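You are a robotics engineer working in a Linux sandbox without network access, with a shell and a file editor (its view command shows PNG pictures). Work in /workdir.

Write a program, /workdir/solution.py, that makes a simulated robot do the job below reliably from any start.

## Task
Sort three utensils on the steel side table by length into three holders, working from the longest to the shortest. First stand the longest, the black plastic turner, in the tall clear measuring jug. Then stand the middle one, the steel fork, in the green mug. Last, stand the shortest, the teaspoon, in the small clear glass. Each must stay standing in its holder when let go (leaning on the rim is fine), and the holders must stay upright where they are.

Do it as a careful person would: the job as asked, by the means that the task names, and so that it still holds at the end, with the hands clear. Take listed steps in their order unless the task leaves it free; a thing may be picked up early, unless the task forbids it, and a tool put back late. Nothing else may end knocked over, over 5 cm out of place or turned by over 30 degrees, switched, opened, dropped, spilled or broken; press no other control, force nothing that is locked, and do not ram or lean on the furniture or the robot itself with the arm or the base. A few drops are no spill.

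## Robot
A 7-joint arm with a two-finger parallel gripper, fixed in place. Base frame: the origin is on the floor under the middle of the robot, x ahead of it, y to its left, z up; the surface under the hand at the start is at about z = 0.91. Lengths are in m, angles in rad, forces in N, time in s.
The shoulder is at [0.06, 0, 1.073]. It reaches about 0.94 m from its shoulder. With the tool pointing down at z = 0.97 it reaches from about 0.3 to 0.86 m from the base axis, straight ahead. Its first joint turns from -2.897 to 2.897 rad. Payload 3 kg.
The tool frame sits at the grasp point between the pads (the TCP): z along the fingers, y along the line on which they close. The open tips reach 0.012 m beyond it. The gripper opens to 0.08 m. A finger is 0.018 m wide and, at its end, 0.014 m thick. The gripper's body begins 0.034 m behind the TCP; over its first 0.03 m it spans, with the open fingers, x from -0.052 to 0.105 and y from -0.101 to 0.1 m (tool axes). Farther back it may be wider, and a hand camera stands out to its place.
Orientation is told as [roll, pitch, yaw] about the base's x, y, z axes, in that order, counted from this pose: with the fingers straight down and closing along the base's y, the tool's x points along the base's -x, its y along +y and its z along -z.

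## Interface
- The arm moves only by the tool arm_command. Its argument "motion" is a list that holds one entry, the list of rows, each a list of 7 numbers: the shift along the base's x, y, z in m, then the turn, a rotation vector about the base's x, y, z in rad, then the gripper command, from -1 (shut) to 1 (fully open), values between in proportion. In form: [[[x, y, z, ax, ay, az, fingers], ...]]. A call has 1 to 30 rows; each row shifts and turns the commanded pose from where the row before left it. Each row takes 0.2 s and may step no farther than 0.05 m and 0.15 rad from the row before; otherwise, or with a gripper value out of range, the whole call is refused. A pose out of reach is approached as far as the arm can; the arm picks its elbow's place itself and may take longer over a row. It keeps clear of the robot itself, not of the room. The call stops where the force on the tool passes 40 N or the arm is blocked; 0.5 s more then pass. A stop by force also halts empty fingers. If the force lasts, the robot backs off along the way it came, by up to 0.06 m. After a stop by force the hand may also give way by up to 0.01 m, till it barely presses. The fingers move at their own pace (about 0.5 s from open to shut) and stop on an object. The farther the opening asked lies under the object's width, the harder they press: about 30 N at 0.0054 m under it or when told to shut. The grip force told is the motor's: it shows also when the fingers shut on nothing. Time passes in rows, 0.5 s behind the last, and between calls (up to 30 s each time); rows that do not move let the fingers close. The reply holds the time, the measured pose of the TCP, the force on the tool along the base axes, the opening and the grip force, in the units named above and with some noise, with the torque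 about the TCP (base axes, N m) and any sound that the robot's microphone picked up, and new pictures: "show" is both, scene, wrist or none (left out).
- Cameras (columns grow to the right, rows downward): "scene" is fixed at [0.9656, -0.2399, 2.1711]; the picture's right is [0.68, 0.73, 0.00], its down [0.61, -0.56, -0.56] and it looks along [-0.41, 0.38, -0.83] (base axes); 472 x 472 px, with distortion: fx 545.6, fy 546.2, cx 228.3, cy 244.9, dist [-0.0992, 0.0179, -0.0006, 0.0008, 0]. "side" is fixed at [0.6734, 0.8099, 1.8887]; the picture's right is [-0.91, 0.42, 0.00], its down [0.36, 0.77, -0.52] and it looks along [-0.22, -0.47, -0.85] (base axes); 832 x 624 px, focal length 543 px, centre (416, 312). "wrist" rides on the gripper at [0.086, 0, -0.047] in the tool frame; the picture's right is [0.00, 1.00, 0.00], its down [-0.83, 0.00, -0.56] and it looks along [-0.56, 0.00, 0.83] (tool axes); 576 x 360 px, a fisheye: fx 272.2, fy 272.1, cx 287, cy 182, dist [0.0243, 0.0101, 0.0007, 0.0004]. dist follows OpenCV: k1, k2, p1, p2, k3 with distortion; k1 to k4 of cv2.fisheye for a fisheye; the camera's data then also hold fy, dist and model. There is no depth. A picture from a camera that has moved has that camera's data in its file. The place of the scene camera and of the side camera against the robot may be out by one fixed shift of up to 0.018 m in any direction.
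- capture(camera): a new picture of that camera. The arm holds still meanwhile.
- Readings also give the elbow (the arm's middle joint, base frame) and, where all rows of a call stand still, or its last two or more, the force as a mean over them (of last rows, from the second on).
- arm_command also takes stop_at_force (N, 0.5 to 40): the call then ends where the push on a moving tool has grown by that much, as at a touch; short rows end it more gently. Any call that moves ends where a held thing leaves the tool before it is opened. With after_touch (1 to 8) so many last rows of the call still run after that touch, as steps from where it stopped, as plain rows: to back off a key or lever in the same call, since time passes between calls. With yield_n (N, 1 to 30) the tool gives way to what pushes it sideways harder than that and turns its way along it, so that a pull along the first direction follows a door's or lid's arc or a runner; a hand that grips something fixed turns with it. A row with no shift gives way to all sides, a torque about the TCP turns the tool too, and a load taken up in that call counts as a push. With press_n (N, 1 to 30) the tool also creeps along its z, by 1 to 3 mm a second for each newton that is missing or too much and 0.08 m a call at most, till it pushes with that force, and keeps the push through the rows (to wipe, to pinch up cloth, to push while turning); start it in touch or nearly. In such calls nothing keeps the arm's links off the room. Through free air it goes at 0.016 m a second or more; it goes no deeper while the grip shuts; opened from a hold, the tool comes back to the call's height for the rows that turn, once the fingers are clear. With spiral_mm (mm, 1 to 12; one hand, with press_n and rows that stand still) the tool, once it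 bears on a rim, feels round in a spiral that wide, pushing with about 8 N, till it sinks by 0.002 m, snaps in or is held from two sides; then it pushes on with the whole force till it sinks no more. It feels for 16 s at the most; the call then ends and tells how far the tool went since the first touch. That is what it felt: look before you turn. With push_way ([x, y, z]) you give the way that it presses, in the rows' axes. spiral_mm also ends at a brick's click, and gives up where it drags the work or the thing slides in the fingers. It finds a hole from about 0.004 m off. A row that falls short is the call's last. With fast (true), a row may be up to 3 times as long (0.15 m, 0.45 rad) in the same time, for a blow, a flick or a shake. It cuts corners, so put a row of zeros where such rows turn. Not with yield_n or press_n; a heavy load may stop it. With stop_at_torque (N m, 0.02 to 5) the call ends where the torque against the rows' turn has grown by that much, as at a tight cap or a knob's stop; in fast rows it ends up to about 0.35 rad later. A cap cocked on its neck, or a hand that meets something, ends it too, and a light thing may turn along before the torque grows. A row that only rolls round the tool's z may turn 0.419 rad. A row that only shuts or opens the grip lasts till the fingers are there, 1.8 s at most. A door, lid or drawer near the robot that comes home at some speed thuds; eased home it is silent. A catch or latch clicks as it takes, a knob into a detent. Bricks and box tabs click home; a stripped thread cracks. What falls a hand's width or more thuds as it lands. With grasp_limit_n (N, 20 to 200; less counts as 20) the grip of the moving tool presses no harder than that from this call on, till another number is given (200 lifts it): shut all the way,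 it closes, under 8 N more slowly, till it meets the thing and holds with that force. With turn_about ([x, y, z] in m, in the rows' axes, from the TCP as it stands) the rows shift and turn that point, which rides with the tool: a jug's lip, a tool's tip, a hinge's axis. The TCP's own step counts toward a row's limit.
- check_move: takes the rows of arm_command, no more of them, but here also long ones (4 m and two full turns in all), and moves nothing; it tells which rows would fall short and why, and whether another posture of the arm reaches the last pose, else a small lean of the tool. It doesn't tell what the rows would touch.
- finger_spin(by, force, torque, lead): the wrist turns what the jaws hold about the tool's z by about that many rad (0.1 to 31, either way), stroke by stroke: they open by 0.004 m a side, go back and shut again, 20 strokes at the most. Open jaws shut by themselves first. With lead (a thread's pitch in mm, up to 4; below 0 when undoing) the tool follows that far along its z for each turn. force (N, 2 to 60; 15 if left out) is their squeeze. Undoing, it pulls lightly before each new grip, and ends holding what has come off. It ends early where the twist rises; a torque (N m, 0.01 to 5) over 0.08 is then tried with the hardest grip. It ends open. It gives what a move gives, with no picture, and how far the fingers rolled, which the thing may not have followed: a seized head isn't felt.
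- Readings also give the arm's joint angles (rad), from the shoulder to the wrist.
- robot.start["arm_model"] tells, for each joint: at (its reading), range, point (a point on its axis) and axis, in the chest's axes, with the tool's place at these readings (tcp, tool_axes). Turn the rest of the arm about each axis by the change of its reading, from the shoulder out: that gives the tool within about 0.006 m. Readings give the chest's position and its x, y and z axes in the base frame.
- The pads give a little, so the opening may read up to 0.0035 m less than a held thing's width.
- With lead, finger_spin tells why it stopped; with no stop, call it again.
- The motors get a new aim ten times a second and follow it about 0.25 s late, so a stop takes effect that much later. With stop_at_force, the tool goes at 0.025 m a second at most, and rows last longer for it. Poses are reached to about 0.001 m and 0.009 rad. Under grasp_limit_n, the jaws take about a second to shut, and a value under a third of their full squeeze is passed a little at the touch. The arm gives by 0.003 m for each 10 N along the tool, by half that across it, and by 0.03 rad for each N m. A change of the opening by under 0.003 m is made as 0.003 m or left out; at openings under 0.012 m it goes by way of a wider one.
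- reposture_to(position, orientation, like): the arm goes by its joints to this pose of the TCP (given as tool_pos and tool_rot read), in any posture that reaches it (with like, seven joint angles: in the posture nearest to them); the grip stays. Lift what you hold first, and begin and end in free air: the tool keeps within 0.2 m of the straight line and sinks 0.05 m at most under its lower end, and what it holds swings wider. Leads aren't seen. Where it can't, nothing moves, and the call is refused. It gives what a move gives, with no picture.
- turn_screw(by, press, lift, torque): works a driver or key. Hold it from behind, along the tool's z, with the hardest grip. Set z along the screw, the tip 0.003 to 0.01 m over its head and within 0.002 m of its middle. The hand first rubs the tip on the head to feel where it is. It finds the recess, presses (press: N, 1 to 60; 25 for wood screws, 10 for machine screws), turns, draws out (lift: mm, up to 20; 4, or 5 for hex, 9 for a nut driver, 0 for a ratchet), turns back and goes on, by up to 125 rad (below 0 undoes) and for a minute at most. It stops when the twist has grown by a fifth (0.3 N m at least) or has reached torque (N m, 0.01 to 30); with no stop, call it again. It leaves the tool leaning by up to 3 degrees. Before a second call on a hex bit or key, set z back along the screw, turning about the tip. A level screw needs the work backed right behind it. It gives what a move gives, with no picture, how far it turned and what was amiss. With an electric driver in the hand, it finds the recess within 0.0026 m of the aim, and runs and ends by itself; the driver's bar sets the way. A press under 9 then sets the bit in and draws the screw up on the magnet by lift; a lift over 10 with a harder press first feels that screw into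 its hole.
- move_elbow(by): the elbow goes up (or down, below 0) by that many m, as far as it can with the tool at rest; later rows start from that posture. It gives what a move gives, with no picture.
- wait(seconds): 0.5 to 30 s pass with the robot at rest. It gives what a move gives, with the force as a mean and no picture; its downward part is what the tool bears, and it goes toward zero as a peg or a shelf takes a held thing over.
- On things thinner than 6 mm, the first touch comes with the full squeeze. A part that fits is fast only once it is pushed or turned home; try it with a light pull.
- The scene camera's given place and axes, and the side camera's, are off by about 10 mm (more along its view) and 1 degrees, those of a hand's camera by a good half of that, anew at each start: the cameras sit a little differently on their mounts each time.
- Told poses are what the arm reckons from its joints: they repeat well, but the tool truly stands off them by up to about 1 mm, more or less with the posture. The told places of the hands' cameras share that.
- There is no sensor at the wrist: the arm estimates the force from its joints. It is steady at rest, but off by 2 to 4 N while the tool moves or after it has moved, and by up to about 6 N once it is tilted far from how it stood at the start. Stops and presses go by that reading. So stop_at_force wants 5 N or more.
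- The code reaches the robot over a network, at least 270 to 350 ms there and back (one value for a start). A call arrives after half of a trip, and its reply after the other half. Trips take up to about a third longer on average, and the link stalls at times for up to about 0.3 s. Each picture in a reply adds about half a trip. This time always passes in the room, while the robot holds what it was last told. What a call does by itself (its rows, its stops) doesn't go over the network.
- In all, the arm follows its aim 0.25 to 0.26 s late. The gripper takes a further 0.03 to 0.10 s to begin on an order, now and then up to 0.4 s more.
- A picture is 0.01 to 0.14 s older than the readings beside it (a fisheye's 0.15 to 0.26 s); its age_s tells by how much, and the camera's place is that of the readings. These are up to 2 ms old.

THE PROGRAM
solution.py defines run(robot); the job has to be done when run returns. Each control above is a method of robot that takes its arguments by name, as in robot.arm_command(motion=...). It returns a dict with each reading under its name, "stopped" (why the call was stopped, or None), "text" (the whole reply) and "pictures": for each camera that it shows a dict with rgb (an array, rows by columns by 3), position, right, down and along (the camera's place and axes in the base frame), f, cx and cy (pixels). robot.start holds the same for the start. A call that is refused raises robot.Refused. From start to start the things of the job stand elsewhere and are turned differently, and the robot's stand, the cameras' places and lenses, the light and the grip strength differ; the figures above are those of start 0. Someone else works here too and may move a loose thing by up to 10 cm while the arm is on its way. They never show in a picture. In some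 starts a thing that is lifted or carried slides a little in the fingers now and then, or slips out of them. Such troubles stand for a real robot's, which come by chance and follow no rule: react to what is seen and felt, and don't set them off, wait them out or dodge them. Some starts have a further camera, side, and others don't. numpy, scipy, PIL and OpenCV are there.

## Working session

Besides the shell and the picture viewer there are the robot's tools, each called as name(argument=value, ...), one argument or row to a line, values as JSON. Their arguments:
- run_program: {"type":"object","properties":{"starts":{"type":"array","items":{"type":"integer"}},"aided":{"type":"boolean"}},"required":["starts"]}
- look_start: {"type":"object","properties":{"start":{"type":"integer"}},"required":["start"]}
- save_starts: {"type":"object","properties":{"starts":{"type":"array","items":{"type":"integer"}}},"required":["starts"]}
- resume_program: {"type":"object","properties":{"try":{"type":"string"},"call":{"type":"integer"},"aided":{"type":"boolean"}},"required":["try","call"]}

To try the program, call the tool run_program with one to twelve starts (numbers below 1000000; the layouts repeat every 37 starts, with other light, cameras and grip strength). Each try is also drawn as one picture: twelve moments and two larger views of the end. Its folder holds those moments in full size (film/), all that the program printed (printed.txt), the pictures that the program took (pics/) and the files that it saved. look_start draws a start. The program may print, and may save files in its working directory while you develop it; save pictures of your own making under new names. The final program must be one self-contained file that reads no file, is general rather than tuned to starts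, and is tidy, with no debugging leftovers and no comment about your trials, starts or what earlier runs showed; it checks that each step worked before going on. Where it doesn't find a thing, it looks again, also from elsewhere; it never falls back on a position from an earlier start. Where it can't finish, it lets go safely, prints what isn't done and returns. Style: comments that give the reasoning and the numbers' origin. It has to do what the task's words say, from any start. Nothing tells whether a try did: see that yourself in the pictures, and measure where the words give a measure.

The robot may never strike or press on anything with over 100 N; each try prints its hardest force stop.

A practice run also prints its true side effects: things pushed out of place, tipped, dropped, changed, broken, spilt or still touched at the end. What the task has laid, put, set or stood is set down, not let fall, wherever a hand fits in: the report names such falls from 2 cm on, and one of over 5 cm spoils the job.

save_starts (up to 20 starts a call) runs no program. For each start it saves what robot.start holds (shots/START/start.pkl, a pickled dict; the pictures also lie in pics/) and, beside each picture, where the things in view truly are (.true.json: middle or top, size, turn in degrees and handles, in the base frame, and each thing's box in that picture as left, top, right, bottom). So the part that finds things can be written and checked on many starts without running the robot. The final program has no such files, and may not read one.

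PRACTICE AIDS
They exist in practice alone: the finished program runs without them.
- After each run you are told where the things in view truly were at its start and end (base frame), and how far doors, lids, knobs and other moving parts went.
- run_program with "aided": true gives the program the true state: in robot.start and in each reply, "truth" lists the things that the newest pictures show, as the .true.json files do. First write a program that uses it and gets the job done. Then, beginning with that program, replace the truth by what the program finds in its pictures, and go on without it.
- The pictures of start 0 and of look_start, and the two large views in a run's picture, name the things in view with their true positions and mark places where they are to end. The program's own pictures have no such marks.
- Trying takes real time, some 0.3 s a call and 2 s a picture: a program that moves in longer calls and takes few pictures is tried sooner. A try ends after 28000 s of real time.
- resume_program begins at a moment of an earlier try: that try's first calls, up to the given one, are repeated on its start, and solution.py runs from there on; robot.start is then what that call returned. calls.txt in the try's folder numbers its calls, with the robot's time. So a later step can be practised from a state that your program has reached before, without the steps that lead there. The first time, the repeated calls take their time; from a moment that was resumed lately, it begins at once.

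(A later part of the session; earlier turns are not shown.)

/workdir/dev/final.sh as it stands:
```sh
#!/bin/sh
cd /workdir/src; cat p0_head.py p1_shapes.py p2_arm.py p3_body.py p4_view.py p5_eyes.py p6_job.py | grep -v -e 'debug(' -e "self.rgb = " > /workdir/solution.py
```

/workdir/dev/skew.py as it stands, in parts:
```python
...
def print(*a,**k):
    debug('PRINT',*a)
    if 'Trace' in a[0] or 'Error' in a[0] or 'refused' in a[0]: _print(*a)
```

View /workdir/runs/045_start256/film.png

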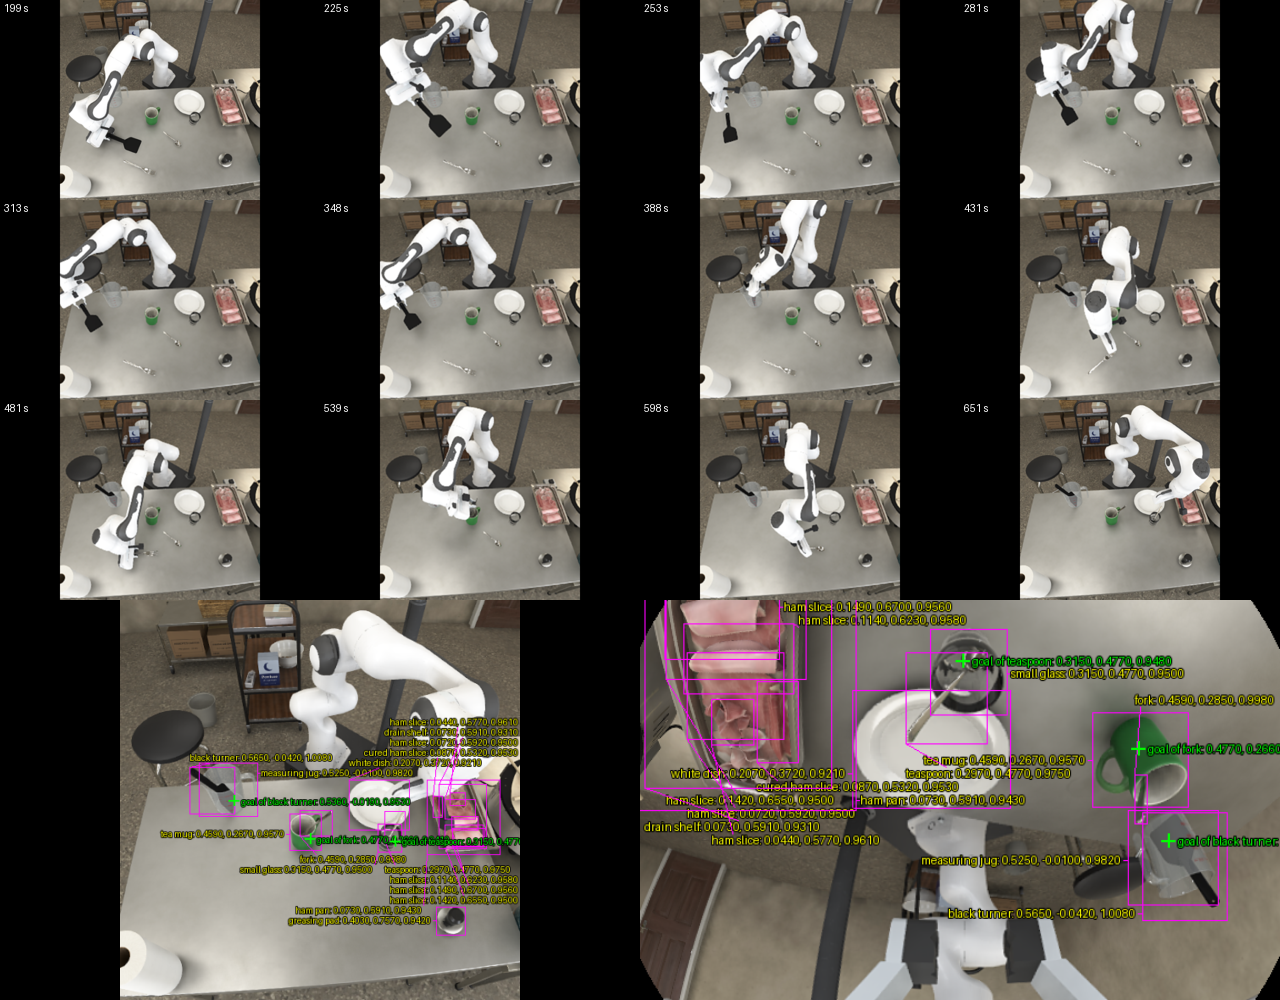

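```bash
cd /workdir/dev; ./final.sh; cd ..; python -m py_compile solution.py && echo ok; awk 'length>120' solution.py | wc -l; grep -c -i debug solution.py; wc -l solution.py; python -m pyflakes solution.py 2>&1 | head; cp solution.py dev/final_046.py; diff dev/final_039.py solution.py | head -150
```

```text
ok
0
0
1761 solution.py
python3.13: No module named pyflakes
993a994,1001
> def best_apart(shape, places, scores, count, distance):
>     """So many of these places, the best first, each at least that far from the better ones."""
>     for _ in range(count):
>         place = places[scores.argmax()]
>         scores = np.where(apart(shape, place, places) < distance, -np.inf, scores)
>         yield place
> 
> 
1162,1175c1170,1185
<         before = view.tool @ held
<         pads = before @ pose(shape.gripped(held))
< 
<         def tried(swing, spread):
<             return fit(shape, pads @ about("y", swing * DEG) @ np.linalg.inv(pads) @ before, spread, [view], pads)
< 
<         def score(place):
<             return agreement(shape, place, [view])[0] - 3 * apart(shape, place, before)
< 
<         # The rounded handle may also roll between the pads, by 15 degrees or so.
<         kept = agreement(shape, tried(0, (0.001, 0.001, 0.0015, 0.25, 0.012, 0.01)), [view])[0]
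<         place = max((tried(swing, (0.005, 0.001, 0.002, 0.25, 0.05, 0.01)) for swing in (0, -8, 8, -16, 16, -26, 26)),
<                     key=score)
<         if max(kept, score(place)) < 2 * CHANCE:
---
>         before, pads = view.tool @ held, pose(shape.gripped(held))
>         # The rounded handle may also roll between the pads; 15 degrees or so do no harm.
>         kept = agreement(shape, fit(shape, before, (0.001, 0.001, 0.0015, 0.25, 0.012, 0.01), [view], before @ pads),
>                          [view])[0]
>         # A slide, a swing and a roll each pass in part for the others, so all their mixtures are tried.
>         slide, swing, roll = combinations(np.linspace(-0.015, 0.015, 13), np.linspace(-33, 33, 23) * DEG,
>                                           np.linspace(-30, 30, 7) * DEG)
>         guesses = (before @ pads @ pose(np.outer(slide, [1, 0, 0])) @ about("y", swing) @ about("x", roll)
>                    @ np.linalg.inv(pads))
>         on_edges, in_view = view.overlap(shape, guesses, 0.0015)
>         places = [fit(shape, guess, (0.002, 0.001, 0.0015, 0.12, 0.035, 0.015), [view], guess @ pads)
>                   for guess in best_apart(shape, guesses, on_edges / (in_view + 20), 6, 0.008)]
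>         # Each 10 mm of change has to gain a hundredth in agreement.
>         score, place = max(((agreement(shape, place, [view])[0] - apart(shape, place, before), place)
>                             for place in places), key=lambda one: one[0])
>         if max(kept, score) < (2 * CHANCE if shape in STEEL else 0.6):
1177c1187,1192
<         return np.linalg.inv(view.tool) @ place if score(place) > kept + 0.05 else held
---
>         if score < kept + 0.05:
>             return held
>         # A pose that far off is too unsure for a holder with 15 to 25 mm to spare, and the hold is poor.
>         if apart(shape, place, before) > 0.025:
>             raise Askew(f"the {shape.name} has swung in the fingers")
>         return np.linalg.inv(view.tool) @ place
1191,1194c1206,1207
<         scores, tries = total(on_edges / (in_view + 20), in_view), []
<         for _ in range(5):
<             guess = guesses[scores.argmax()]
<             scores[apart(shape, guess, guesses) < 0.015] = -np.inf
---
>         tries = []
>         for guess in best_apart(shape, guesses, total(on_edges / (in_view + 20), in_view), 5, 0.015):
1261a1275,1279
> def retreat(tool, distance):
>     """The pose that lies so far up and back along the fingers."""
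>     return pose(distance * unit(UP - tool[:3, 2])) @ tool
> 
> 
1309c1327,1328
<         self.dangling = False                 # whether it may have swung down from that pose
---
>         self.taken = None                     # that pose as it was when the fingers shut
>         self.dangling = False                 # whether it may have swung down since
1546c1565,1566
<         self.hold(shape, pose(apply(held, shape.gripped(held)[None])[0] * [0, -1, 0]) @ held)
---
>         self.taken = pose(apply(held, shape.gripped(held)[None])[0] * [0, -1, 0]) @ held
>         self.hold(shape, self.taken)
1553a1574,1575
>         # However it has shifted since, the hand goes down as it gripped: so it is sure to clear the table.
>         self.hold(shape, self.taken, dangling=self.dangling or self.held is not self.taken)
1662,1663c1684
<         # Up and back along the fingers is away from the handle, which leans the other way.
<         self.body.go(pose(0.07 * unit(UP - down[:3, 2])) @ self.body.tool)
---
>         self.body.go(retreat(self.body.tool, 0.07))  # away from the handle, which leans the other way
1702c1723
<             self.body.slide(pose(0.05 * unit(UP - self.body.tool[:3, 2])) @ self.body.tool)
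---
>             self.body.slide(retreat(self.body.tool, 0.05))
1726a1748
>             self.body.slide(retreat(self.body.tool, 0.07))
```

run_program(
  starts=[259,260,261,262,263,264,265,266,267,268,269,293],
)

```text
start 259: the program ran to its end; ended at 389 s after 188 calls; force stops 0; side effects: none; picture: runs/046_start259/film.png
truly, at the start (base frame, m): black turner middle [0.186, 0.358, 0.932], turned -85.0 degrees; measuring jug middle [0.612, 0.158, 0.982], turned -10.0 degrees; fork middle [0.704, 0.472, 0.921], turned -136.0 degrees; tea mug middle [0.35, 0.168, 0.957], turned -17.0 degrees; teaspoon middle [0.576, 0.701, 0.917], turned 3.0 degrees; small glass middle [0.427, 0.557, 0.95], turned 100.0 degrees
truly, at the end (base frame, m): black turner middle [0.604, 0.184, 1.009], turned 74.0 degrees; measuring jug middle [0.612, 0.158, 0.982], turned -10.0 degrees; fork middle [0.315, 0.154, 0.998], turned 46.0 degrees; tea mug middle [0.35, 0.168, 0.957], turned -17.0 degrees; teaspoon middle [0.41, 0.563, 0.975], turned -17.0 degrees; small glass middle [0.427, 0.557, 0.95], turned 100.0 degrees; greasing pad middle [0.368, 0.792, 0.942], turned 135.0 degrees; white dish middle [0.172, 0.407, 0.921], turned 135.0 degrees; ham slice middle [0.114, 0.706, 0.956], its own corners [[0.149, 0.69, 0.956], [0.084, 0.737, 0.954], [0.067, 0.713, 0.958], [0.126, 0.665, 0.953]], 30% lying open; ham slice middle [0.107, 0.691, 0.95], its own corners [[0.164, 0.687, 0.95], [0.1, 0.748, 0.95], [0.047, 0.714, 0.95], [0.116, 0.633, 0.95]], 100% lying open; ham slice middle [0.079, 0.659, 0.958], its own corners [[0.12, 0.637, 0.952], [0.046, 0.693, 0.95], [0.043, 0.688, 0.953], [0.128, 0.633, 0.955]], 28% lying open
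truly, parts that move: pail handle turns from 0 (shut) to 190 (open) degrees: -0 at the start, -0 to -0 on the way, -0 at the end
The turner stands in the measuring jug.
The fork stands in the green mug.
The teaspoon stands in the small glass.

start 260: the program ran to its end; ended at 363 s after 178 calls; force stops 0; side effects: none; picture: runs/046_start260/film.png
truly, at the start (base frame, m): black turner middle [0.222, 0.323, 0.932], turned -85.0 degrees; measuring jug middle [0.473, 0.031, 0.982], turned 103.0 degrees; fork middle [0.723, 0.206, 0.921], turned -123.0 degrees; tea mug middle [0.548, 0.21, 0.957], turned 0.0 degrees; teaspoon middle [0.764, 0.419, 0.917], turned -129.0 degrees; small glass middle [0.322, 0.522, 0.95], turned 117.0 degrees
truly, at the end (base frame, m): black turner middle [0.497, 0.004, 1.009], turned -29.0 degrees; measuring jug middle [0.473, 0.03, 0.982], turned 102.0 degrees; fork middle [0.508, 0.193, 0.998], turned 44.0 degrees; tea mug middle [0.547, 0.21, 0.957], turned 0.0 degrees; teaspoon middle [0.305, 0.517, 0.975], turned 15.0 degrees; small glass middle [0.322, 0.522, 0.95], turned 117.0 degrees; ham slice middle [0.149, 0.67, 0.956], its own corners [[0.185, 0.655, 0.956], [0.119, 0.702, 0.954], [0.102, 0.678, 0.958], [0.161, 0.63, 0.953]], 30% lying open; ham slice middle [0.142, 0.655, 0.95], its own corners [[0.199, 0.651, 0.95], [0.136, 0.713, 0.95], [0.082, 0.678, 0.95], [0.152, 0.597, 0.95]], 100% lying open; ham slice middle [0.114, 0.623, 0.958], its own corners [[0.155, 0.601, 0.952], [0.082, 0.658, 0.95], [0.078, 0.653, 0.953], [0.163, 0.597, 0.955]], 28% lying open; cured ham slice middle [0.087, 0.532, 0.953], its own corners [[0.105, 0.572, 0.953], [0.046, 0.515, 0.951], [0.068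, 0.488, 0.957], [0.13, 0.548, 0.955]], 64% lying open; greasing pad middle [0.403, 0.757, 0.942], turned 135.0 degrees; white dish middle [0.207, 0.372, 0.921], turned 135.0 degrees; ham slice middle [0.072, 0.592, 0.95], its own corners [[0.132, 0.574, 0.95], [0.066, 0.649, 0.95], [0.015, 0.613, 0.95], [0.077, 0.533, 0.95]], 100% lying open; drain shelf middle [0.073, 0.591, 0.931], turned 133.0 degrees; ham slice middle [0.044, 0.577, 0.961], its own corners [[0.061, 0.58, 0.976], [0.037, 0.603, 0.964], [0.021, 0.558, 0.966], [0.056, 0.561, 0.969]], 46% lying open; ham pan middle [0.073, 0.591, 0.943], turned 133.0 degrees
The turner stands in the measuring jug.
The fork stands in the green mug.
The teaspoon stands in the small glass.

start 261: the program ran to its end; ended at 327 s after 170 calls; force stops 0; side effects: none; picture: runs/046_start261/film.png
truly, at the start (base frame, m): black turner middle [0.222, 0.394, 0.932], turned -85.0 degrees; measuring jug middle [0.548, 0.058, 0.982], turned -127.0 degrees; fork middle [0.525, 0.401, 0.921], turned 135.0 degrees; tea mug middle [0.446, 0.337, 0.957], turned -22.0 degrees; teaspoon middle [0.709, 0.426, 0.917], turned -166.0 degrees; small glass middle [0.639, 0.649, 0.95], turned -6.0 degrees
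truly, at the end (base frame, m): black turner middle [0.577, 0.056, 1.009], turned -33.0 degrees; measuring jug middle [0.548, 0.057, 0.982], turned -127.0 degrees; fork middle [0.404, 0.339, 0.998], turned 10.0 degrees; tea mug middle [0.446, 0.337, 0.957], turned -22.0 degrees; teaspoon middle [0.656, 0.655, 0.975], turned -161.0 degrees; small glass middle [0.639, 0.649, 0.95], turned -6.0 degrees; greasing pad middle [0.403, 0.827, 0.942], turned 135.0 degrees
The turner stands in the measuring jug.
The fork stands in the green mug.
The teaspoon stands in the small glass.

start 262: the program ran to its end; ended at 455 s after 235 calls; force stops 0; side effects: none; picture: runs/046_start262/film.png
truly, at the start (base frame, m): black turner middle [0.186, 0.358, 0.932], turned -85.0 degrees; measuring jug middle [0.593, -0.047, 0.982], turned 34.0 degrees; fork middle [0.747, 0.325, 0.921], turned -19.0 degrees; tea mug middle [0.529, 0.423, 0.957], turned -146.0 degrees; teaspoon middle [0.599, 0.61, 0.917], turned 135.0 degrees; small glass middle [0.445, 0.605, 0.95], turned 49.0 degrees; white dish middle [0.172, 0.407, 0.921], turned 135.0 degrees; cured ham slice middle [0.052, 0.567, 0.953], its own corners [[0.07, 0.608, 0.953], [0.01, 0.55, 0.951], [0.033, 0.523, 0.957], [0.095, 0.583, 0.955]], 64% lying open; cured ham slice middle [-0.027, 0.53, 0.958], its own corners [[-0.002, 0.533, 0.951], [-0.035, 0.554, 0.951], [-0.042, 0.536, 0.973], [-0.018, 0.523, 0.972]], 38% lying open; ham slice middle [0.079, 0.659, 0.958], its own corners [[0.12, 0.637, 0.952], [0.046, 0.693, 0.95], [0.043, 0.688, 0.953], [0.128, 0.633, 0.955]], 28% lying open; ham slice middle [0.009, 0.612, 0.961], its own corners [[0.026, 0.615, 0.976], [0.002, 0.639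, 0.964], [-0.014, 0.594, 0.966], [0.021, 0.596, 0.969]], 46% lying open; ham slice middle [0.037, 0.627, 0.95], its own corners [[0.097, 0.61, 0.95], [0.031, 0.684, 0.95], [-0.02, 0.649, 0.95], [0.042, 0.568, 0.95]], 100% lying open; cured ham slice middle [-0.032, 0.558, 0.96], its own corners [[0.0, 0.546, 0.966], [-0.044, 0.582, 0.968], [-0.064, 0.546, 0.958], [-0.037, 0.537, 0.975]], 54% lying open; drain shelf middle [0.037, 0.626, 0.931], turned 133.0 degrees; cured ham slice middle [-0.013, 0.591, 0.956], its own corners [[0.023, 0.577, 0.954], [-0.015, 0.612, 0.966], [-0.046, 0.592, 0.953], [-0.015, 0.582, 0.968]], 37% lying open; ham slice middle [0.012, 0.633, 0.959], its own corners [[0.025, 0.621, 0.981], [0.003, 0.637, 0.974], [-0.017, 0.621, 0.954], [0.032, 0.609, 0.957]], 35% lying open
truly, at the end (base frame, m): black turner middle [0.6, -0.072, 1.009], turned -42.0 degrees; measuring jug middle [0.594, -0.048, 0.982], turned 34.0 degrees; fork middle [0.525, 0.452, 0.997], turned -44.0 degrees; tea mug middle [0.529, 0.423, 0.957], turned -146.0 degrees; teaspoon middle [0.461, 0.613, 0.976], turned -150.0 degrees; small glass middle [0.445, 0.605, 0.95], turned 49.0 degrees; greasing pad middle [0.368, 0.792, 0.942], turned 135.0 degrees; ham slice middle [0.114, 0.706, 0.956], its own corners [[0.149, 0.69, 0.956], [0.084, 0.737, 0.954], [0.067, 0.713, 0.958], [0.126, 0.665, 0.953]], 30% lying open; white dish middle [0.172, 0.407, 0.921], turned 135.0 degrees; ham slice middle [0.107, 0.691, 0.95], its own corners [[0.164, 0.687, 0.95], [0.1, 0.748, 0.95], [0.047, 0.714, 0.95], [0.116, 0.633, 0.95]], 100% lying open; ham slice middle [0.079, 0.659, 0.958], its own corners [[0.12, 0.637, 0.952], [0.046, 0.693, 0.95], [0.043, 0.688, 0.953], [0.128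, 0.633, 0.955]], 28% lying open
Trouble: the fork is not where it was.
Trouble: the utensil has rolled in the fingers.
The turner stands in the measuring jug.
The fork stands in the green mug.
The teaspoon stands in the small glass.

start 263: the program ran to its end; ended at 337 s after 172 calls; force stops 0; side effects: none; picture: runs/046_start263/film.png
truly, at the start (base frame, m): black turner middle [0.186, 0.429, 0.932], turned -85.0 degrees; measuring jug middle [0.7, 0.18, 0.982], turned 104.0 degrees; fork middle [0.474, 0.388, 0.921], turned -48.0 degrees; tea mug middle [0.397, 0.233, 0.957], turned 155.0 degrees; teaspoon middle [0.566, 0.46, 0.917], turned -180.0 degrees; small glass middle [0.302, 0.665, 0.95], turned -94.0 degrees; cured ham slice middle [-0.027, 0.601, 0.958], its own corners [[-0.002, 0.604, 0.951], [-0.035, 0.624, 0.951], [-0.042, 0.607, 0.973], [-0.018, 0.593, 0.972]], 38% lying open; cured ham slice middle [0.052, 0.638, 0.953], its own corners [[0.07, 0.678, 0.953], [0.01, 0.621, 0.951], [0.033, 0.594, 0.957], [0.095, 0.654, 0.955]], 64% lying open; cured ham slice middle [-0.032, 0.628, 0.96], its own corners [[0.0, 0.616, 0.966], [-0.044, 0.652, 0.968], [-0.064, 0.617, 0.958], [-0.037, 0.608, 0.975]], 54% lying open; cured ham slice middle [-0.033, 0.631, 0.95], its own corners [[0.027, 0.62, 0.95], [-0.053, 0.693, 0.95], [-0.089, 0.634, 0.95], [-0.024, 0.573, 0.95]], 100% lying open; cured ham slice middle [-0.013, 0.661, 0.956], its own corners [[0.023, 0.647, 0.954], [-0.015, 0.683, 0.966], [-0.046, 0.663, 0.953], [-0.015, 0.653, 0.968]], 37% lying open; ham slice middle [0.009, 0.683, 0.961], its own corners [[0.026, 0.686, 0.976], [0.002, 0.709, 0.964], [-0.014, 0.664, 0.966], [0.021, 0.667, 0.969]],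 46% lying open; cured ham slice middle [-0.064, 0.635, 0.957], its own corners [[-0.042, 0.648, 0.955], [-0.063, 0.653, 0.972], [-0.076, 0.61, 0.964], [-0.054, 0.619, 0.951]], 31% lying open; ham slice middle [0.012, 0.704, 0.959], its own corners [[0.025, 0.691, 0.981], [0.003, 0.708, 0.974], [-0.017, 0.692, 0.954], [0.032, 0.68, 0.957]], 35% lying open; white dish middle [0.172, 0.478, 0.921], turned 135.0 degrees; ham slice middle [0.037, 0.698, 0.95], its own corners [[0.097, 0.681, 0.95], [0.031, 0.755, 0.95], [-0.02, 0.719, 0.95], [0.042, 0.639, 0.95]], 100% lying open
truly, at the end (base frame, m): black turner middle [0.727, 0.159, 1.009], turned -18.0 degrees; measuring jug middle [0.701, 0.18, 0.982], turned 104.0 degrees; fork middle [0.387, 0.226, 0.998], turned -3.0 degrees; tea mug middle [0.398, 0.233, 0.957], turned 155.0 degrees; teaspoon middle [0.285, 0.671, 0.975], turned -16.0 degrees; small glass middle [0.302, 0.665, 0.95], turned -94.0 degrees; ham slice middle [0.114, 0.776, 0.956], its own corners [[0.149, 0.761, 0.956], [0.084, 0.808, 0.954], [0.067, 0.784, 0.958], [0.126, 0.736, 0.953]], 30% lying open; ham slice middle [0.107, 0.761, 0.95], its own corners [[0.164, 0.757, 0.95], [0.1, 0.819, 0.95], [0.047, 0.785, 0.95], [0.116, 0.704, 0.95]], 100% lying open; ham slice middle [0.079, 0.73, 0.958], its own corners [[0.12, 0.707, 0.952], [0.046, 0.764, 0.95], [0.043, 0.759, 0.953], [0.128, 0.703, 0.955]], 28% lying open; greasing pad middle [0.368, 0.863, 0.942], turned 135.0 degrees; cured ham slice middle [0.052, 0.638, 0.953], its own corners [[0.07, 0.678, 0.953], [0.01, 0.621, 0.951], [0.033, 0.594, 0.957], [0.095, 0.654, 0.955]], 64% lying open; white dish middle [0.172, 0.478, 0.921], turned 135.0 degrees; ham slice middle [0.037, 0.698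, 0.95], its own corners [[0.097, 0.681, 0.95], [0.031, 0.755, 0.95], [-0.02, 0.719, 0.95], [0.042, 0.639, 0.95]], 100% lying open; drain shelf middle [0.037, 0.697, 0.931], turned 133.0 degrees; ham slice middle [0.009, 0.683, 0.961], its own corners [[0.026, 0.686, 0.976], [0.002, 0.709, 0.964], [-0.014, 0.664, 0.966], [0.021, 0.667, 0.969]], 46% lying open; ham pan middle [0.037, 0.697, 0.943], turned 133.0 degrees
Trouble: the teaspoon is not where it was.
The turner stands in the measuring jug.
The fork stands in the green mug.
The teaspoon stands in the small glass.

start 264: the program ran to its end; ended at 357 s after 184 calls; force stops 0; side effects: none; picture: runs/046_start264/film.png
truly, at the start (base frame, m): black turner middle [0.186, 0.288, 0.932], turned -85.0 degrees; measuring jug middle [0.579, -0.139, 0.982], turned -82.0 degrees; fork middle [0.699, 0.047, 0.921], turned -33.0 degrees; tea mug middle [0.43, 0.182, 0.957], turned 102.0 degrees; teaspoon middle [0.655, 0.537, 0.917], turned -139.0 degrees; small glass middle [0.68, 0.252, 0.95], turned -84.0 degrees
truly, at the end (base frame, m): black turner middle [0.599, -0.148, 1.014], turned -46.0 degrees; measuring jug middle [0.579, -0.139, 0.982], turned -83.0 degrees; fork middle [0.419, 0.187, 0.998], turned -59.0 degrees; tea mug middle [0.43, 0.182, 0.957], turned 102.0 degrees; teaspoon middle [0.671, 0.267, 0.975], turned -60.0 degrees; small glass middle [0.68, 0.252, 0.95], turned -84.0 degrees; kitchen roll middle [0.965, 0.095, 1.025], turned 135.0 degrees
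The turner stands in the measuring jug.
The fork stands in the green mug.
The teaspoon stands in the small glass.

start 265: the program ran to its end; ended at 356 s after 169 calls; force stops 0; side effects: none; picture: runs/046_start265/film.png
truly, at the start (base frame, m): black turner middle [0.186, 0.358, 0.932], turned -85.0 degrees; measuring jug middle [0.51, 0.01, 0.982], turned -122.0 degrees; fork middle [0.625, 0.297, 0.921], turned -37.0 degrees; tea mug middle [0.418, 0.164, 0.957], turned 50.0 degrees; teaspoon middle [0.522, 0.53, 0.917], turned -77.0 degrees; small glass middle [0.457, 0.409, 0.95], turned -61.0 degrees
truly, at the end (base frame, m): black turner middle [0.539, 0.011, 1.009], turned -29.0 degrees; measuring jug middle [0.511, 0.01, 0.982], turned -122.0 degrees; fork middle [0.429, 0.138, 0.998], turned 150.0 degrees; tea mug middle [0.418, 0.164, 0.957], turned 50.0 degrees; teaspoon middle [0.44, 0.412, 0.975], turned -8.0 degrees; small glass middle [0.457, 0.409, 0.95], turned -61.0 degrees; white dish middle [0.172, 0.407, 0.921], turned 135.0 degrees
The turner stands in the measuring jug.
The fork stands in the green mug.
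The teaspoon stands in the small glass.

start 266: the program ran to its end; ended at 456 s after 254 calls; force stops 0; side effects: none; picture: runs/046_start266/film.png
truly, at the start (base frame, m): black turner middle [0.186, 0.358, 0.932], turned -85.0 degrees; measuring jug middle [0.493, 0.182, 0.982], turned -168.0 degrees; fork middle [0.783, 0.124, 0.921], turned 76.0 degrees; tea mug middle [0.656, 0.335, 0.957], turned -135.0 degrees; teaspoon middle [0.697, 0.564, 0.917], turned 117.0 degrees; small glass middle [0.33, 0.53, 0.95], turned 116.0 degrees
truly, at the end (base frame, m): black turner middle [0.464, 0.206, 1.01], turned -21.0 degrees; measuring jug middle [0.425, 0.21, 0.982], turned -166.0 degrees; fork middle [0.694, 0.341, 0.998], turned 165.0 degrees; tea mug middle [0.656, 0.334, 0.957], turned -135.0 degrees; teaspoon middle [0.313, 0.534, 0.975], turned -17.0 degrees; small glass middle [0.33, 0.53, 0.95], turned 116.0 degrees; white dish middle [0.172, 0.407, 0.921], turned 135.0 degrees; greasing pad middle [0.368, 0.792, 0.942], turned 135.0 degrees; ham slice middle [0.114, 0.706, 0.956], its own corners [[0.149, 0.69, 0.956], [0.084, 0.737, 0.954], [0.067, 0.713, 0.958], [0.126, 0.665, 0.953]], 30% lying open; ham slice middle [0.107, 0.691, 0.95], its own corners [[0.164, 0.687, 0.95], [0.1, 0.748, 0.95], [0.047, 0.714, 0.95], [0.116, 0.633, 0.95]], 100% lying open; ham slice middle [0.079, 0.659, 0.958], its own corners [[0.12, 0.637, 0.952], [0.046, 0.693, 0.95], [0.043, 0.688, 0.953], [0.128, 0.633, 0.955]], 28% lying open; cured ham slice middle [0.052, 0.567, 0.953], its own corners [[0.07, 0.608, 0.953], [0.01, 0.55, 0.951], [0.033, 0.523, 0.957], [0.095, 0.583, 0.955]], 64% lying open; ham slice middle [0.037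, 0.627, 0.95], its own corners [[0.097, 0.61, 0.95], [0.031, 0.684, 0.95], [-0.02, 0.649, 0.95], [0.042, 0.568, 0.95]], 100% lying open; drain shelf middle [0.037, 0.626, 0.931], turned 133.0 degrees; ham pan middle [0.037, 0.626, 0.943], turned 133.0 degrees; ham slice middle [0.009, 0.612, 0.961], its own corners [[0.026, 0.615, 0.976], [0.002, 0.639, 0.964], [-0.014, 0.594, 0.966], [0.021, 0.596, 0.969]], 46% lying open
Trouble: the measuring jug is not where it was.
Trouble: the fingers shut beside the teaspoon.
The turner stands in the measuring jug.
The fork stands in the green mug.
The teaspoon stands in the small glass.

start 267: the program ran to its end; ended at 333 s after 164 calls; force stops 0; side effects: none; picture: runs/046_start267/film.png
truly, at the start (base frame, m): black turner middle [0.151, 0.394, 0.932], turned -85.0 degrees; measuring jug middle [0.647, -0.107, 0.982], turned 137.0 degrees; fork middle [0.801, 0.405, 0.921], turned -4.0 degrees; tea mug middle [0.716, 0.152, 0.957], turned -65.0 degrees; teaspoon middle [0.578, 0.358, 0.917], turned 142.0 degrees; small glass middle [0.437, 0.46, 0.95], turned -97.0 degrees
truly, at the end (base frame, m): black turner middle [0.661, -0.143, 1.01], turned -88.0 degrees; measuring jug middle [0.647, -0.108, 0.982], turned 138.0 degrees; fork middle [0.722, 0.191, 0.998], turned -117.0 degrees; tea mug middle [0.716, 0.152, 0.957], turned -65.0 degrees; teaspoon middle [0.422, 0.469, 0.976], turned -32.0 degrees; small glass middle [0.437, 0.46, 0.95], turned -97.0 degrees; white dish middle [0.136, 0.443, 0.921], turned 135.0 degrees
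The turner stands in the measuring jug.
The fork stands in the green mug.
The teaspoon stands in the small glass.

start 268: the program ran to its end; ended at 426 s after 222 calls; force stops 0; side effects: none; picture: runs/046_start268/film.png
truly, at the start (base frame, m): black turner middle [0.186, 0.429, 0.932], turned -85.0 degrees; measuring jug middle [0.675, 0.167, 0.982], turned -83.0 degrees; fork middle [0.757, 0.416, 0.921], turned -2.0 degrees; tea mug middle [0.384, 0.224, 0.957], turned -7.0 degrees; teaspoon middle [0.355, 0.727, 0.917], turned -74.0 degrees; small glass middle [0.434, 0.536, 0.95], turned 118.0 degrees
truly, at the end (base frame, m): black turner middle [0.696, 0.174, 1.009], turned -17.0 degrees; measuring jug middle [0.675, 0.166, 0.982], turned -83.0 degrees; fork middle [0.347, 0.208, 0.998], turned 41.0 degrees; tea mug middle [0.384, 0.224, 0.957], turned -7.0 degrees; teaspoon middle [0.417, 0.54, 0.975], turned -15.0 degrees; small glass middle [0.434, 0.536, 0.95], turned 118.0 degrees; white dish middle [0.172, 0.478, 0.921], turned 135.0 degrees; greasing pad middle [0.368, 0.863, 0.942], turned 135.0 degrees
Trouble: the utensil slipped out of the fingers.
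Trouble: the utensil slipped out of the fingers.
The turner stands in the measuring jug.
The fork stands in the green mug.
The teaspoon stands in the small glass.

start 269: the program ran to its end; ended at 518 s after 279 calls; force stops 1, the hardest at 40 N; side effects: none; picture: runs/046_start269/film.png
truly, at the start (base frame, m): black turner middle [0.116, 0.358, 0.932], turned -85.0 degrees; measuring jug middle [0.618, 0.115, 0.982], turned 120.0 degrees; fork middle [0.745, 0.439, 0.921], turned 137.0 degrees; tea mug middle [0.256, 0.182, 0.957], turned -177.0 degrees; teaspoon middle [0.438, 0.727, 0.917], turned -124.0 degrees; small glass middle [0.414, 0.337, 0.95], turned 85.0 degrees
truly, at the end (base frame, m): black turner middle [0.649, 0.096, 1.009], turned -14.0 degrees; measuring jug middle [0.619, 0.115, 0.982], turned 120.0 degrees; fork middle [0.248, 0.182, 0.998], turned 3.0 degrees; tea mug middle [0.257, 0.182, 0.957], turned -177.0 degrees; teaspoon middle [0.397, 0.331, 0.975], turned 23.0 degrees; small glass middle [0.413, 0.337, 0.95], turned 85.0 degrees; white dish middle [0.101, 0.407, 0.921], turned 135.0 degrees
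truly, parts that move: pail handle turns from 0 (shut) to 190 (open) degrees: -0 at the start, -0 to -0 on the way, -0 at the end
Trouble: the utensil slipped out of the fingers.
Trouble: the utensil slipped out of the fingers.
Trouble: the fork is not where it was.
Trouble: the utensil slipped out of the fingers.
The turner stands in the measuring jug.
The fork stands in the green mug.
The teaspoon stands in the small glass.

start 293: the program ran to its end; ended at 573 s after 311 calls; force stops 0; side effects: none; picture: runs/046_start293/film.png
truly, at the start (base frame, m): black turner middle [0.222, 0.323, 0.932], turned -85.0 degrees; measuring jug middle [0.524, -0.01, 0.982], turned 144.0 degrees; fork middle [0.745, 0.408, 0.921], turned 109.0 degrees; tea mug middle [0.459, 0.267, 0.957], turned 177.0 degrees; teaspoon middle [0.494, 0.443, 0.917], turned 86.0 degrees; small glass middle [0.315, 0.477, 0.95], turned -48.0 degrees
truly, at the end (base frame, m): black turner middle [0.527, 0.013, 1.014], turned 105.0 degrees; measuring jug middle [0.524, -0.01, 0.982], turned 144.0 degrees; fork middle [0.454, 0.28, 0.998], turned -31.0 degrees; tea mug middle [0.459, 0.267, 0.957], turned 177.0 degrees; teaspoon middle [0.303, 0.463, 0.975], turned 52.0 degrees; small glass middle [0.315, 0.477, 0.95], turned -48.0 degrees; white dish middle [0.207, 0.372, 0.921], turned 135.0 degrees; cured ham slice middle [0.087, 0.532, 0.953], its own corners [[0.105, 0.572, 0.953], [0.046, 0.515, 0.951], [0.068, 0.488, 0.957], [0.13, 0.548, 0.955]], 64% lying open; ham slice middle [0.114, 0.623, 0.958], its own corners [[0.155, 0.601, 0.952], [0.082, 0.658, 0.95], [0.078, 0.653, 0.953], [0.163, 0.597, 0.955]], 28% lying open; ham slice middle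 [0.149, 0.67, 0.956], its own corners [[0.185, 0.655, 0.956], [0.119, 0.702, 0.954], [0.102, 0.678, 0.958], [0.161, 0.63, 0.953]], 30% lying open; ham slice middle [0.142, 0.655, 0.95], its own corners [[0.199, 0.651, 0.95], [0.136, 0.713, 0.95], [0.082, 0.678, 0.95], [0.152, 0.597, 0.95]], 100% lying open; ham slice middle [0.072, 0.592, 0.95], its own corners [[0.132, 0.574, 0.95], [0.066, 0.649, 0.95], [0.015, 0.613, 0.95], [0.077, 0.533, 0.95]], 100% lying open; drain shelf middle [0.073, 0.591, 0.931], turned 133.0 degrees; ham slice middle [0.044, 0.577, 0.961], its own corners [[0.061, 0.58, 0.976], [0.037, 0.603, 0.964], [0.021, 0.558, 0.966], [0.056, 0.561, 0.969]], 46% lying open; ham pan middle [0.073, 0.591, 0.943], turned 133.0 degrees; ham slice middle [0.047, 0.598, 0.959], its own corners [[0.06, 0.585, 0.981], [0.039, 0.602, 0.974], [0.019, 0.586, 0.954], [0.067, 0.574, 0.957]], 35% lying open
Trouble: the turner is not where it was.
Trouble: the utensil slipped out of the fingers.
Trouble: the utensil slipped out of the fingers.
Trouble: the utensil slipped out of the fingers.
Trouble: the teaspoon has swung in the fingers.
Trouble: the utensil slipped out of the fingers.
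The turner stands in the measuring jug.
The fork stands in the green mug.
The teaspoon stands in the small glass.
```

```bash
cd /workdir/dev; cat ends.py; python ends.py 046 2>&1 | tail -3; grep -n -i -e stop -e force ../runs/046_start269/calls.txt | head; head -3 ../runs/046_start269/calls.txt; ls ../runs/046_start269 ../runs/046_start269/film
```

```text
import sys,glob
from PIL import Image, ImageDraw
ds=sorted(glob.glob(f'/workdir/runs/{sys.argv[1]}_start*'))
S=472
im=Image.new('RGB',(4*S,((len(ds)+3)//4)*S))
for k,d in enumerate(ds):
    p=Image.open(sorted(glob.glob(d+'/film/*.png'))[-1]).convert('RGB').resize((S,S))
    ImageDraw.Draw(p).text((4,4),d.split('/')[-1],fill=(255,255,0))
    im.paste(p,((k%4)*S,(k//4)*S))
im.save('/workdir/dev/ends.png')
1 2.2 s reposture_to
2 4.1 s reposture_to
3 5.2 s reposture_to
../runs/046_start269:
calls.txt
film
film.png
pics
printed.txt
solution.py

../runs/046_start269/film:
00_0s.png
01_36s.png
02_53s.png
03_104s.png
04_132s.png
05_158s.png
06_198s.png
07_234s.png
08_290s.png
09_359s.png
10_428s.png
11_518s.png
```

View /workdir/dev/ends.png

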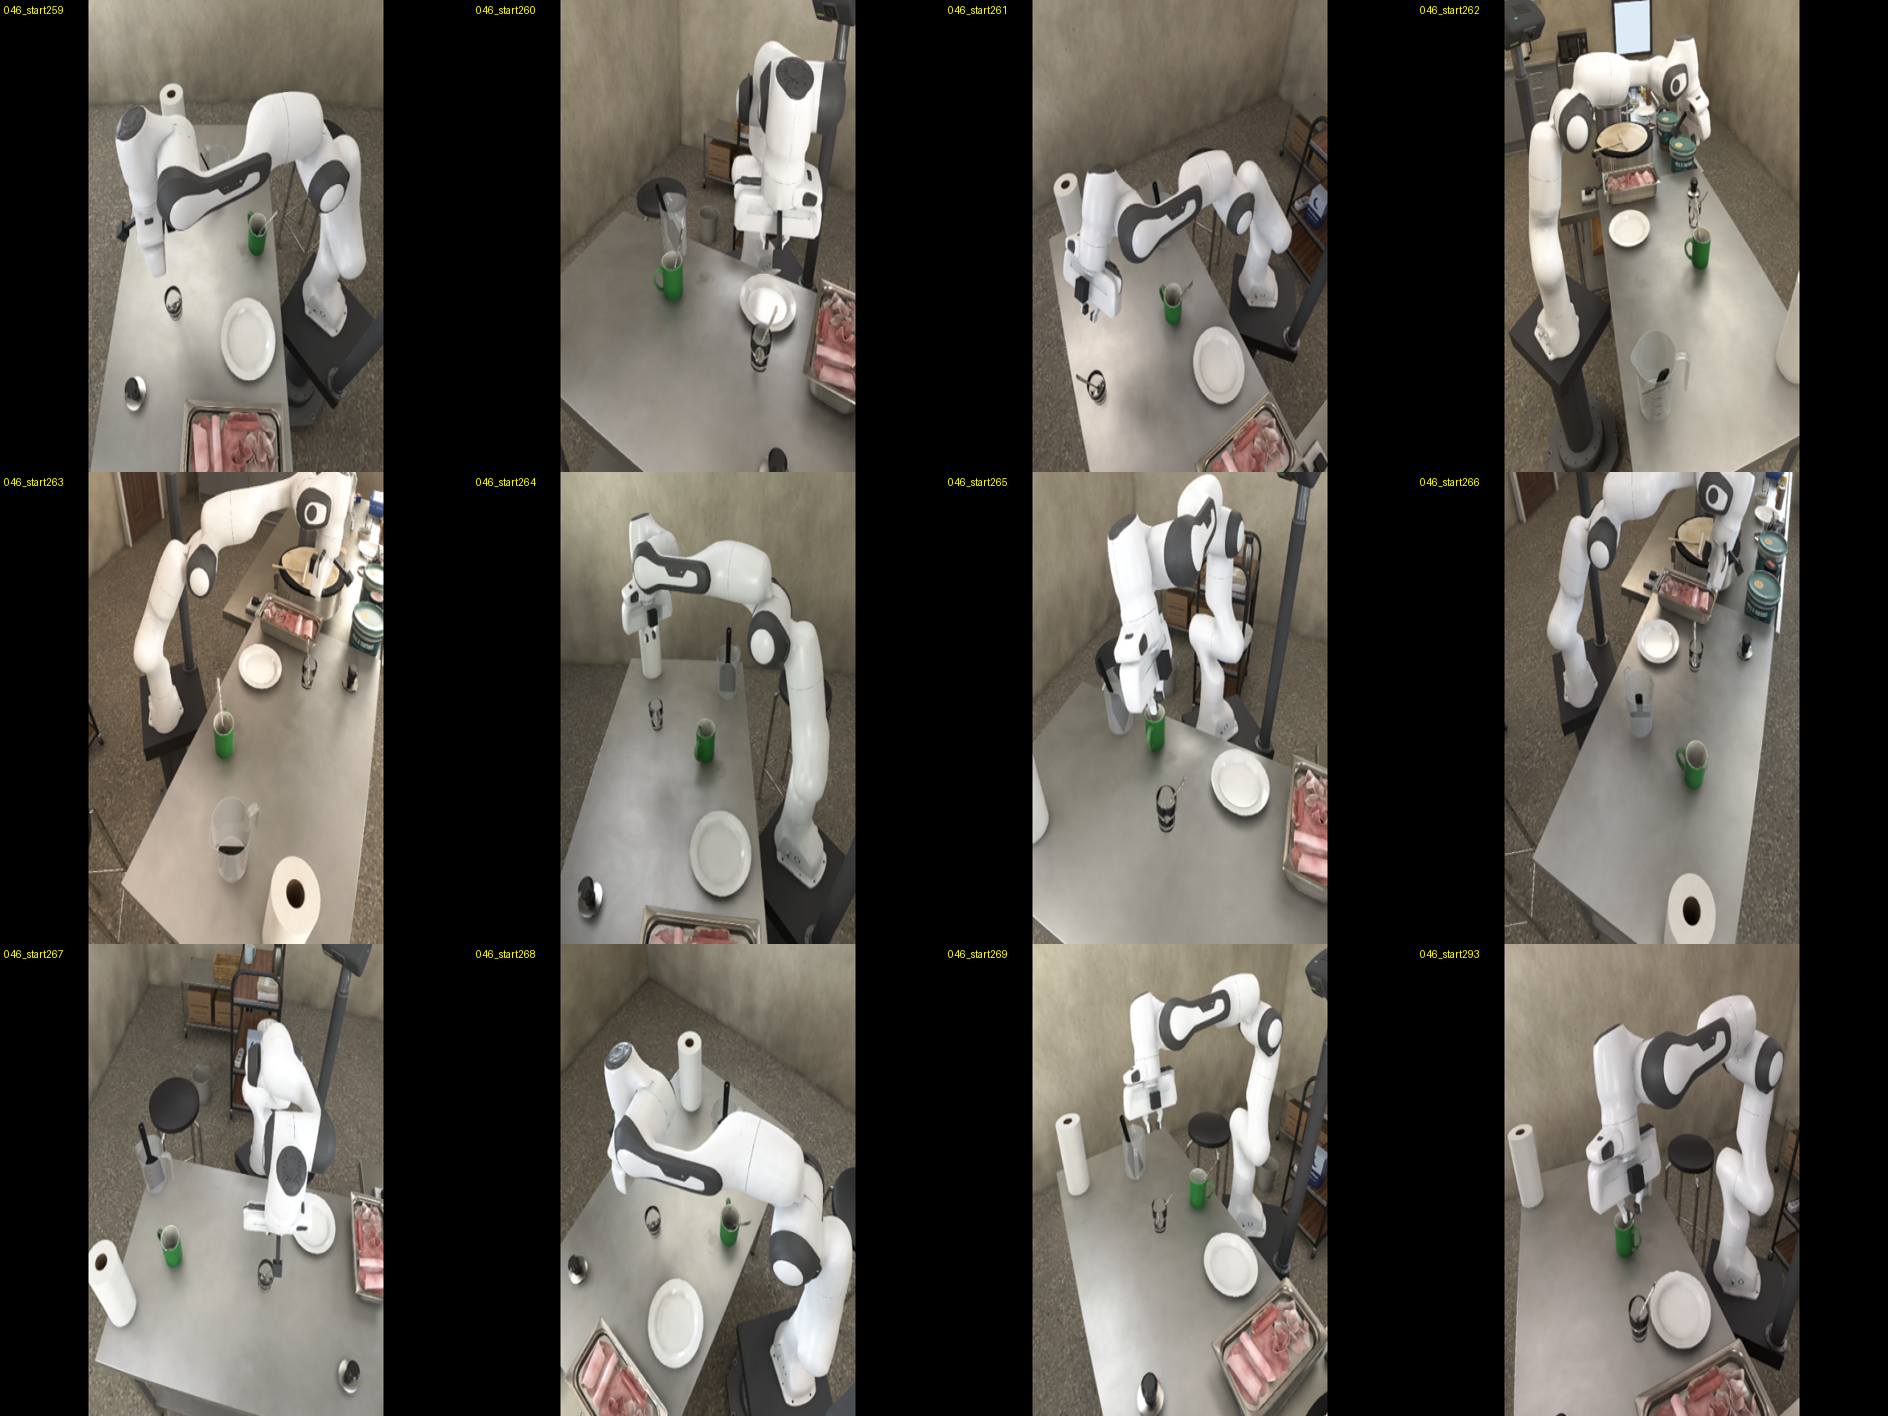

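```bash
cd /workdir; awk '{d=$2-p; p=$2; printf "%s:%s(%.1f) ", $1, substr($4,1,3), d; if (NR%14==0) print ""}' runs/046_start269/calls.txt; echo; ls runs/046_start269/pics | wc -l
```

```text
1:rep(2.2) 2:rep(1.9) 3:rep(1.1) 4:cap(0.3) 5:rep(2.1) 6:rep(1.2) 7:cap(0.3) 8:rep(2.4) 9:rep(1.4) 10:cap(0.3) 11:rep(2.3) 12:rep(1.4) 13:cap(0.3) 14:rep(2.2) 
15:rep(1.4) 16:cap(0.3) 17:rep(14.8) 18:rep(1.9) 19:rep(2.1) 20:rep(1.4) 21:rep(1.5) 22:cap(0.3) 23:rep(2.2) 24:rep(1.9) 25:rep(1.8) 26:rep(1.1) 27:cap(0.3) 28:rep(2.2) 
29:rep(1.9) 30:rep(1.9) 31:rep(1.0) 32:cap(0.3) 33:rep(20.6) 34:rep(1.9) 35:cap(0.3) 36:rep(10.6) 37:rep(1.9) 38:rep(1.8) 39:cap(0.3) 40:rep(9.3) 41:rep(1.4) 42:cap(0.3) 
43:arm(5.1) 44:rep(2.0) 45:rep(1.6) 46:rep(1.2) 47:cap(0.3) 48:arm(2.0) 49:cap(0.4) 50:arm(3.2) 51:arm(1.4) 52:arm(1.7) 53:rep(2.9) 54:rep(1.3) 55:rep(1.3) 56:rep(1.3) 
57:rep(1.1) 58:arm(2.5) 59:arm(4.0) 60:arm(1.5) 61:arm(1.8) 62:arm(1.9) 63:rep(2.1) 64:rep(1.9) 65:rep(1.8) 66:rep(1.3) 67:cap(0.2) 68:arm(2.1) 69:cap(0.3) 70:arm(3.4) 
71:arm(1.4) 72:arm(1.7) 73:arm(1.4) 74:arm(1.5) 75:rep(2.4) 76:rep(1.9) 77:rep(1.8) 78:cap(0.4) 79:rep(2.4) 80:rep(1.4) 81:cap(0.4) 82:rep(2.1) 83:cap(0.4) 84:arm(2.8) 
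85:rep(2.0) 86:rep(1.9) 87:rep(1.8) 88:rep(1.9) 89:rep(1.6) 90:cap(0.3) 91:arm(1.9) 92:cap(0.3) 93:arm(3.3) 94:arm(1.4) 95:arm(1.8) 96:arm(1.5) 97:arm(1.4) 98:rep(2.3) 
99:rep(1.9) 100:rep(1.9) 101:cap(0.3) 102:rep(2.6) 103:rep(1.4) 104:cap(0.3) 105:rep(2.5) 106:cap(0.3) 107:arm(3.2) 108:rep(2.1) 109:rep(2.0) 110:rep(1.9) 111:rep(2.0) 112:rep(1.6) 
113:cap(0.3) 114:arm(1.9) 115:cap(0.3) 116:arm(3.3) 117:arm(1.4) 118:arm(1.6) 119:rep(1.7) 120:rep(1.1) 121:rep(1.3) 122:rep(1.2) 123:rep(1.3) 124:rep(1.3) 125:rep(1.3) 126:rep(1.1) 
127:rep(1.1) 128:cap(0.3) 129:rep(2.2) 130:rep(1.3) 131:rep(1.2) 132:rep(1.2) 133:cap(0.3) 134:arm(7.4) 135:cap(0.3) 136:arm(7.1) 137:cap(0.3) 138:arm(2.1) 139:arm(1.6) 140:rep(2.3) 
141:cap(0.3) 142:rep(2.5) 143:rep(1.2) 144:cap(0.3) 145:arm(3.0) 146:rep(1.8) 147:rep(1.7) 148:rep(1.3) 149:cap(0.3) 150:arm(2.2) 151:cap(0.4) 152:arm(2.0) 153:arm(1.4) 154:rep(2.4) 
155:rep(1.2) 156:cap(0.2) 157:rep(2.9) 158:cap(0.3) 159:arm(3.2) 160:rep(2.2) 161:rep(2.0) 162:rep(1.4) 163:cap(0.4) 164:arm(2.1) 165:cap(0.5) 166:arm(3.6) 167:arm(1.4) 168:arm(2.1) 
169:rep(2.8) 170:rep(1.1) 171:arm(2.5) 172:arm(4.1) 173:arm(1.4) 174:arm(1.8) 175:arm(1.7) 176:rep(2.1) 177:rep(1.9) 178:rep(2.0) 179:rep(1.9) 180:cap(0.3) 181:arm(2.0) 182:cap(0.4) 
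183:arm(3.3) 184:arm(1.5) 185:arm(1.6) 186:rep(2.3) 187:rep(1.9) 188:rep(1.8) 189:rep(1.8) 190:rep(1.8) 191:rep(1.9) 192:rep(1.2) 193:cap(0.3) 194:rep(3.1) 195:rep(1.1) 196:rep(1.2) 
197:rep(1.1) 198:cap(0.3) 199:arm(6.0) 200:cap(0.3) 201:arm(5.5) 202:cap(0.3) 203:arm(1.7) 204:arm(1.6) 205:rep(1.7) 206:rep(1.2) 207:cap(0.3) 208:rep(2.6) 209:rep(1.4) 210:cap(0.4) 
211:arm(2.9) 212:rep(1.7) 213:rep(1.8) 214:rep(1.8) 215:rep(1.8) 216:rep(1.6) 217:cap(0.3) 218:arm(2.0) 219:cap(0.3) 220:arm(3.4) 221:arm(1.5) 222:arm(2.0) 223:rep(3.9) 224:rep(2.0) 
225:arm(2.4) 226:arm(4.1) 227:arm(1.0) 228:arm(1.9) 229:arm(1.8) 230:rep(2.2) 231:rep(1.9) 232:rep(1.9) 233:rep(1.9) 234:cap(0.3) 235:arm(1.9) 236:cap(0.3) 237:arm(3.4) 238:arm(1.4) 
239:arm(1.7) 240:rep(2.4) 241:arm(1.4) 242:arm(1.4) 243:rep(2.2) 244:cap(0.3) 245:rep(2.2) 246:cap(0.4) 247:rep(2.3) 248:cap(0.3) 249:arm(2.7) 250:rep(1.9) 251:cap(0.3) 252:arm(2.1) 
253:cap(0.3) 254:arm(3.6) 255:arm(1.4) 256:arm(1.9) 257:rep(2.6) 258:rep(1.9) 259:rep(1.8) 260:rep(1.8) 261:rep(1.8) 262:rep(1.9) 263:rep(1.3) 264:cap(0.3) 265:rep(2.5) 266:rep(1.2) 
267:cap(0.4) 268:arm(5.2) 269:cap(0.4) 270:arm(4.9) 271:cap(0.3) 272:arm(1.6) 273:arm(1.6) 274:rep(2.0) 275:cap(0.4) 276:rep(2.6) 277:rep(1.5) 278:cap(0.3) 279:arm(2.8) 
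126
```

```bash
cd /workdir; cat > solution.py <<'E'
def run(robot):
    print(robot.start["text"][:900])
E
```

```text
(no output)
```

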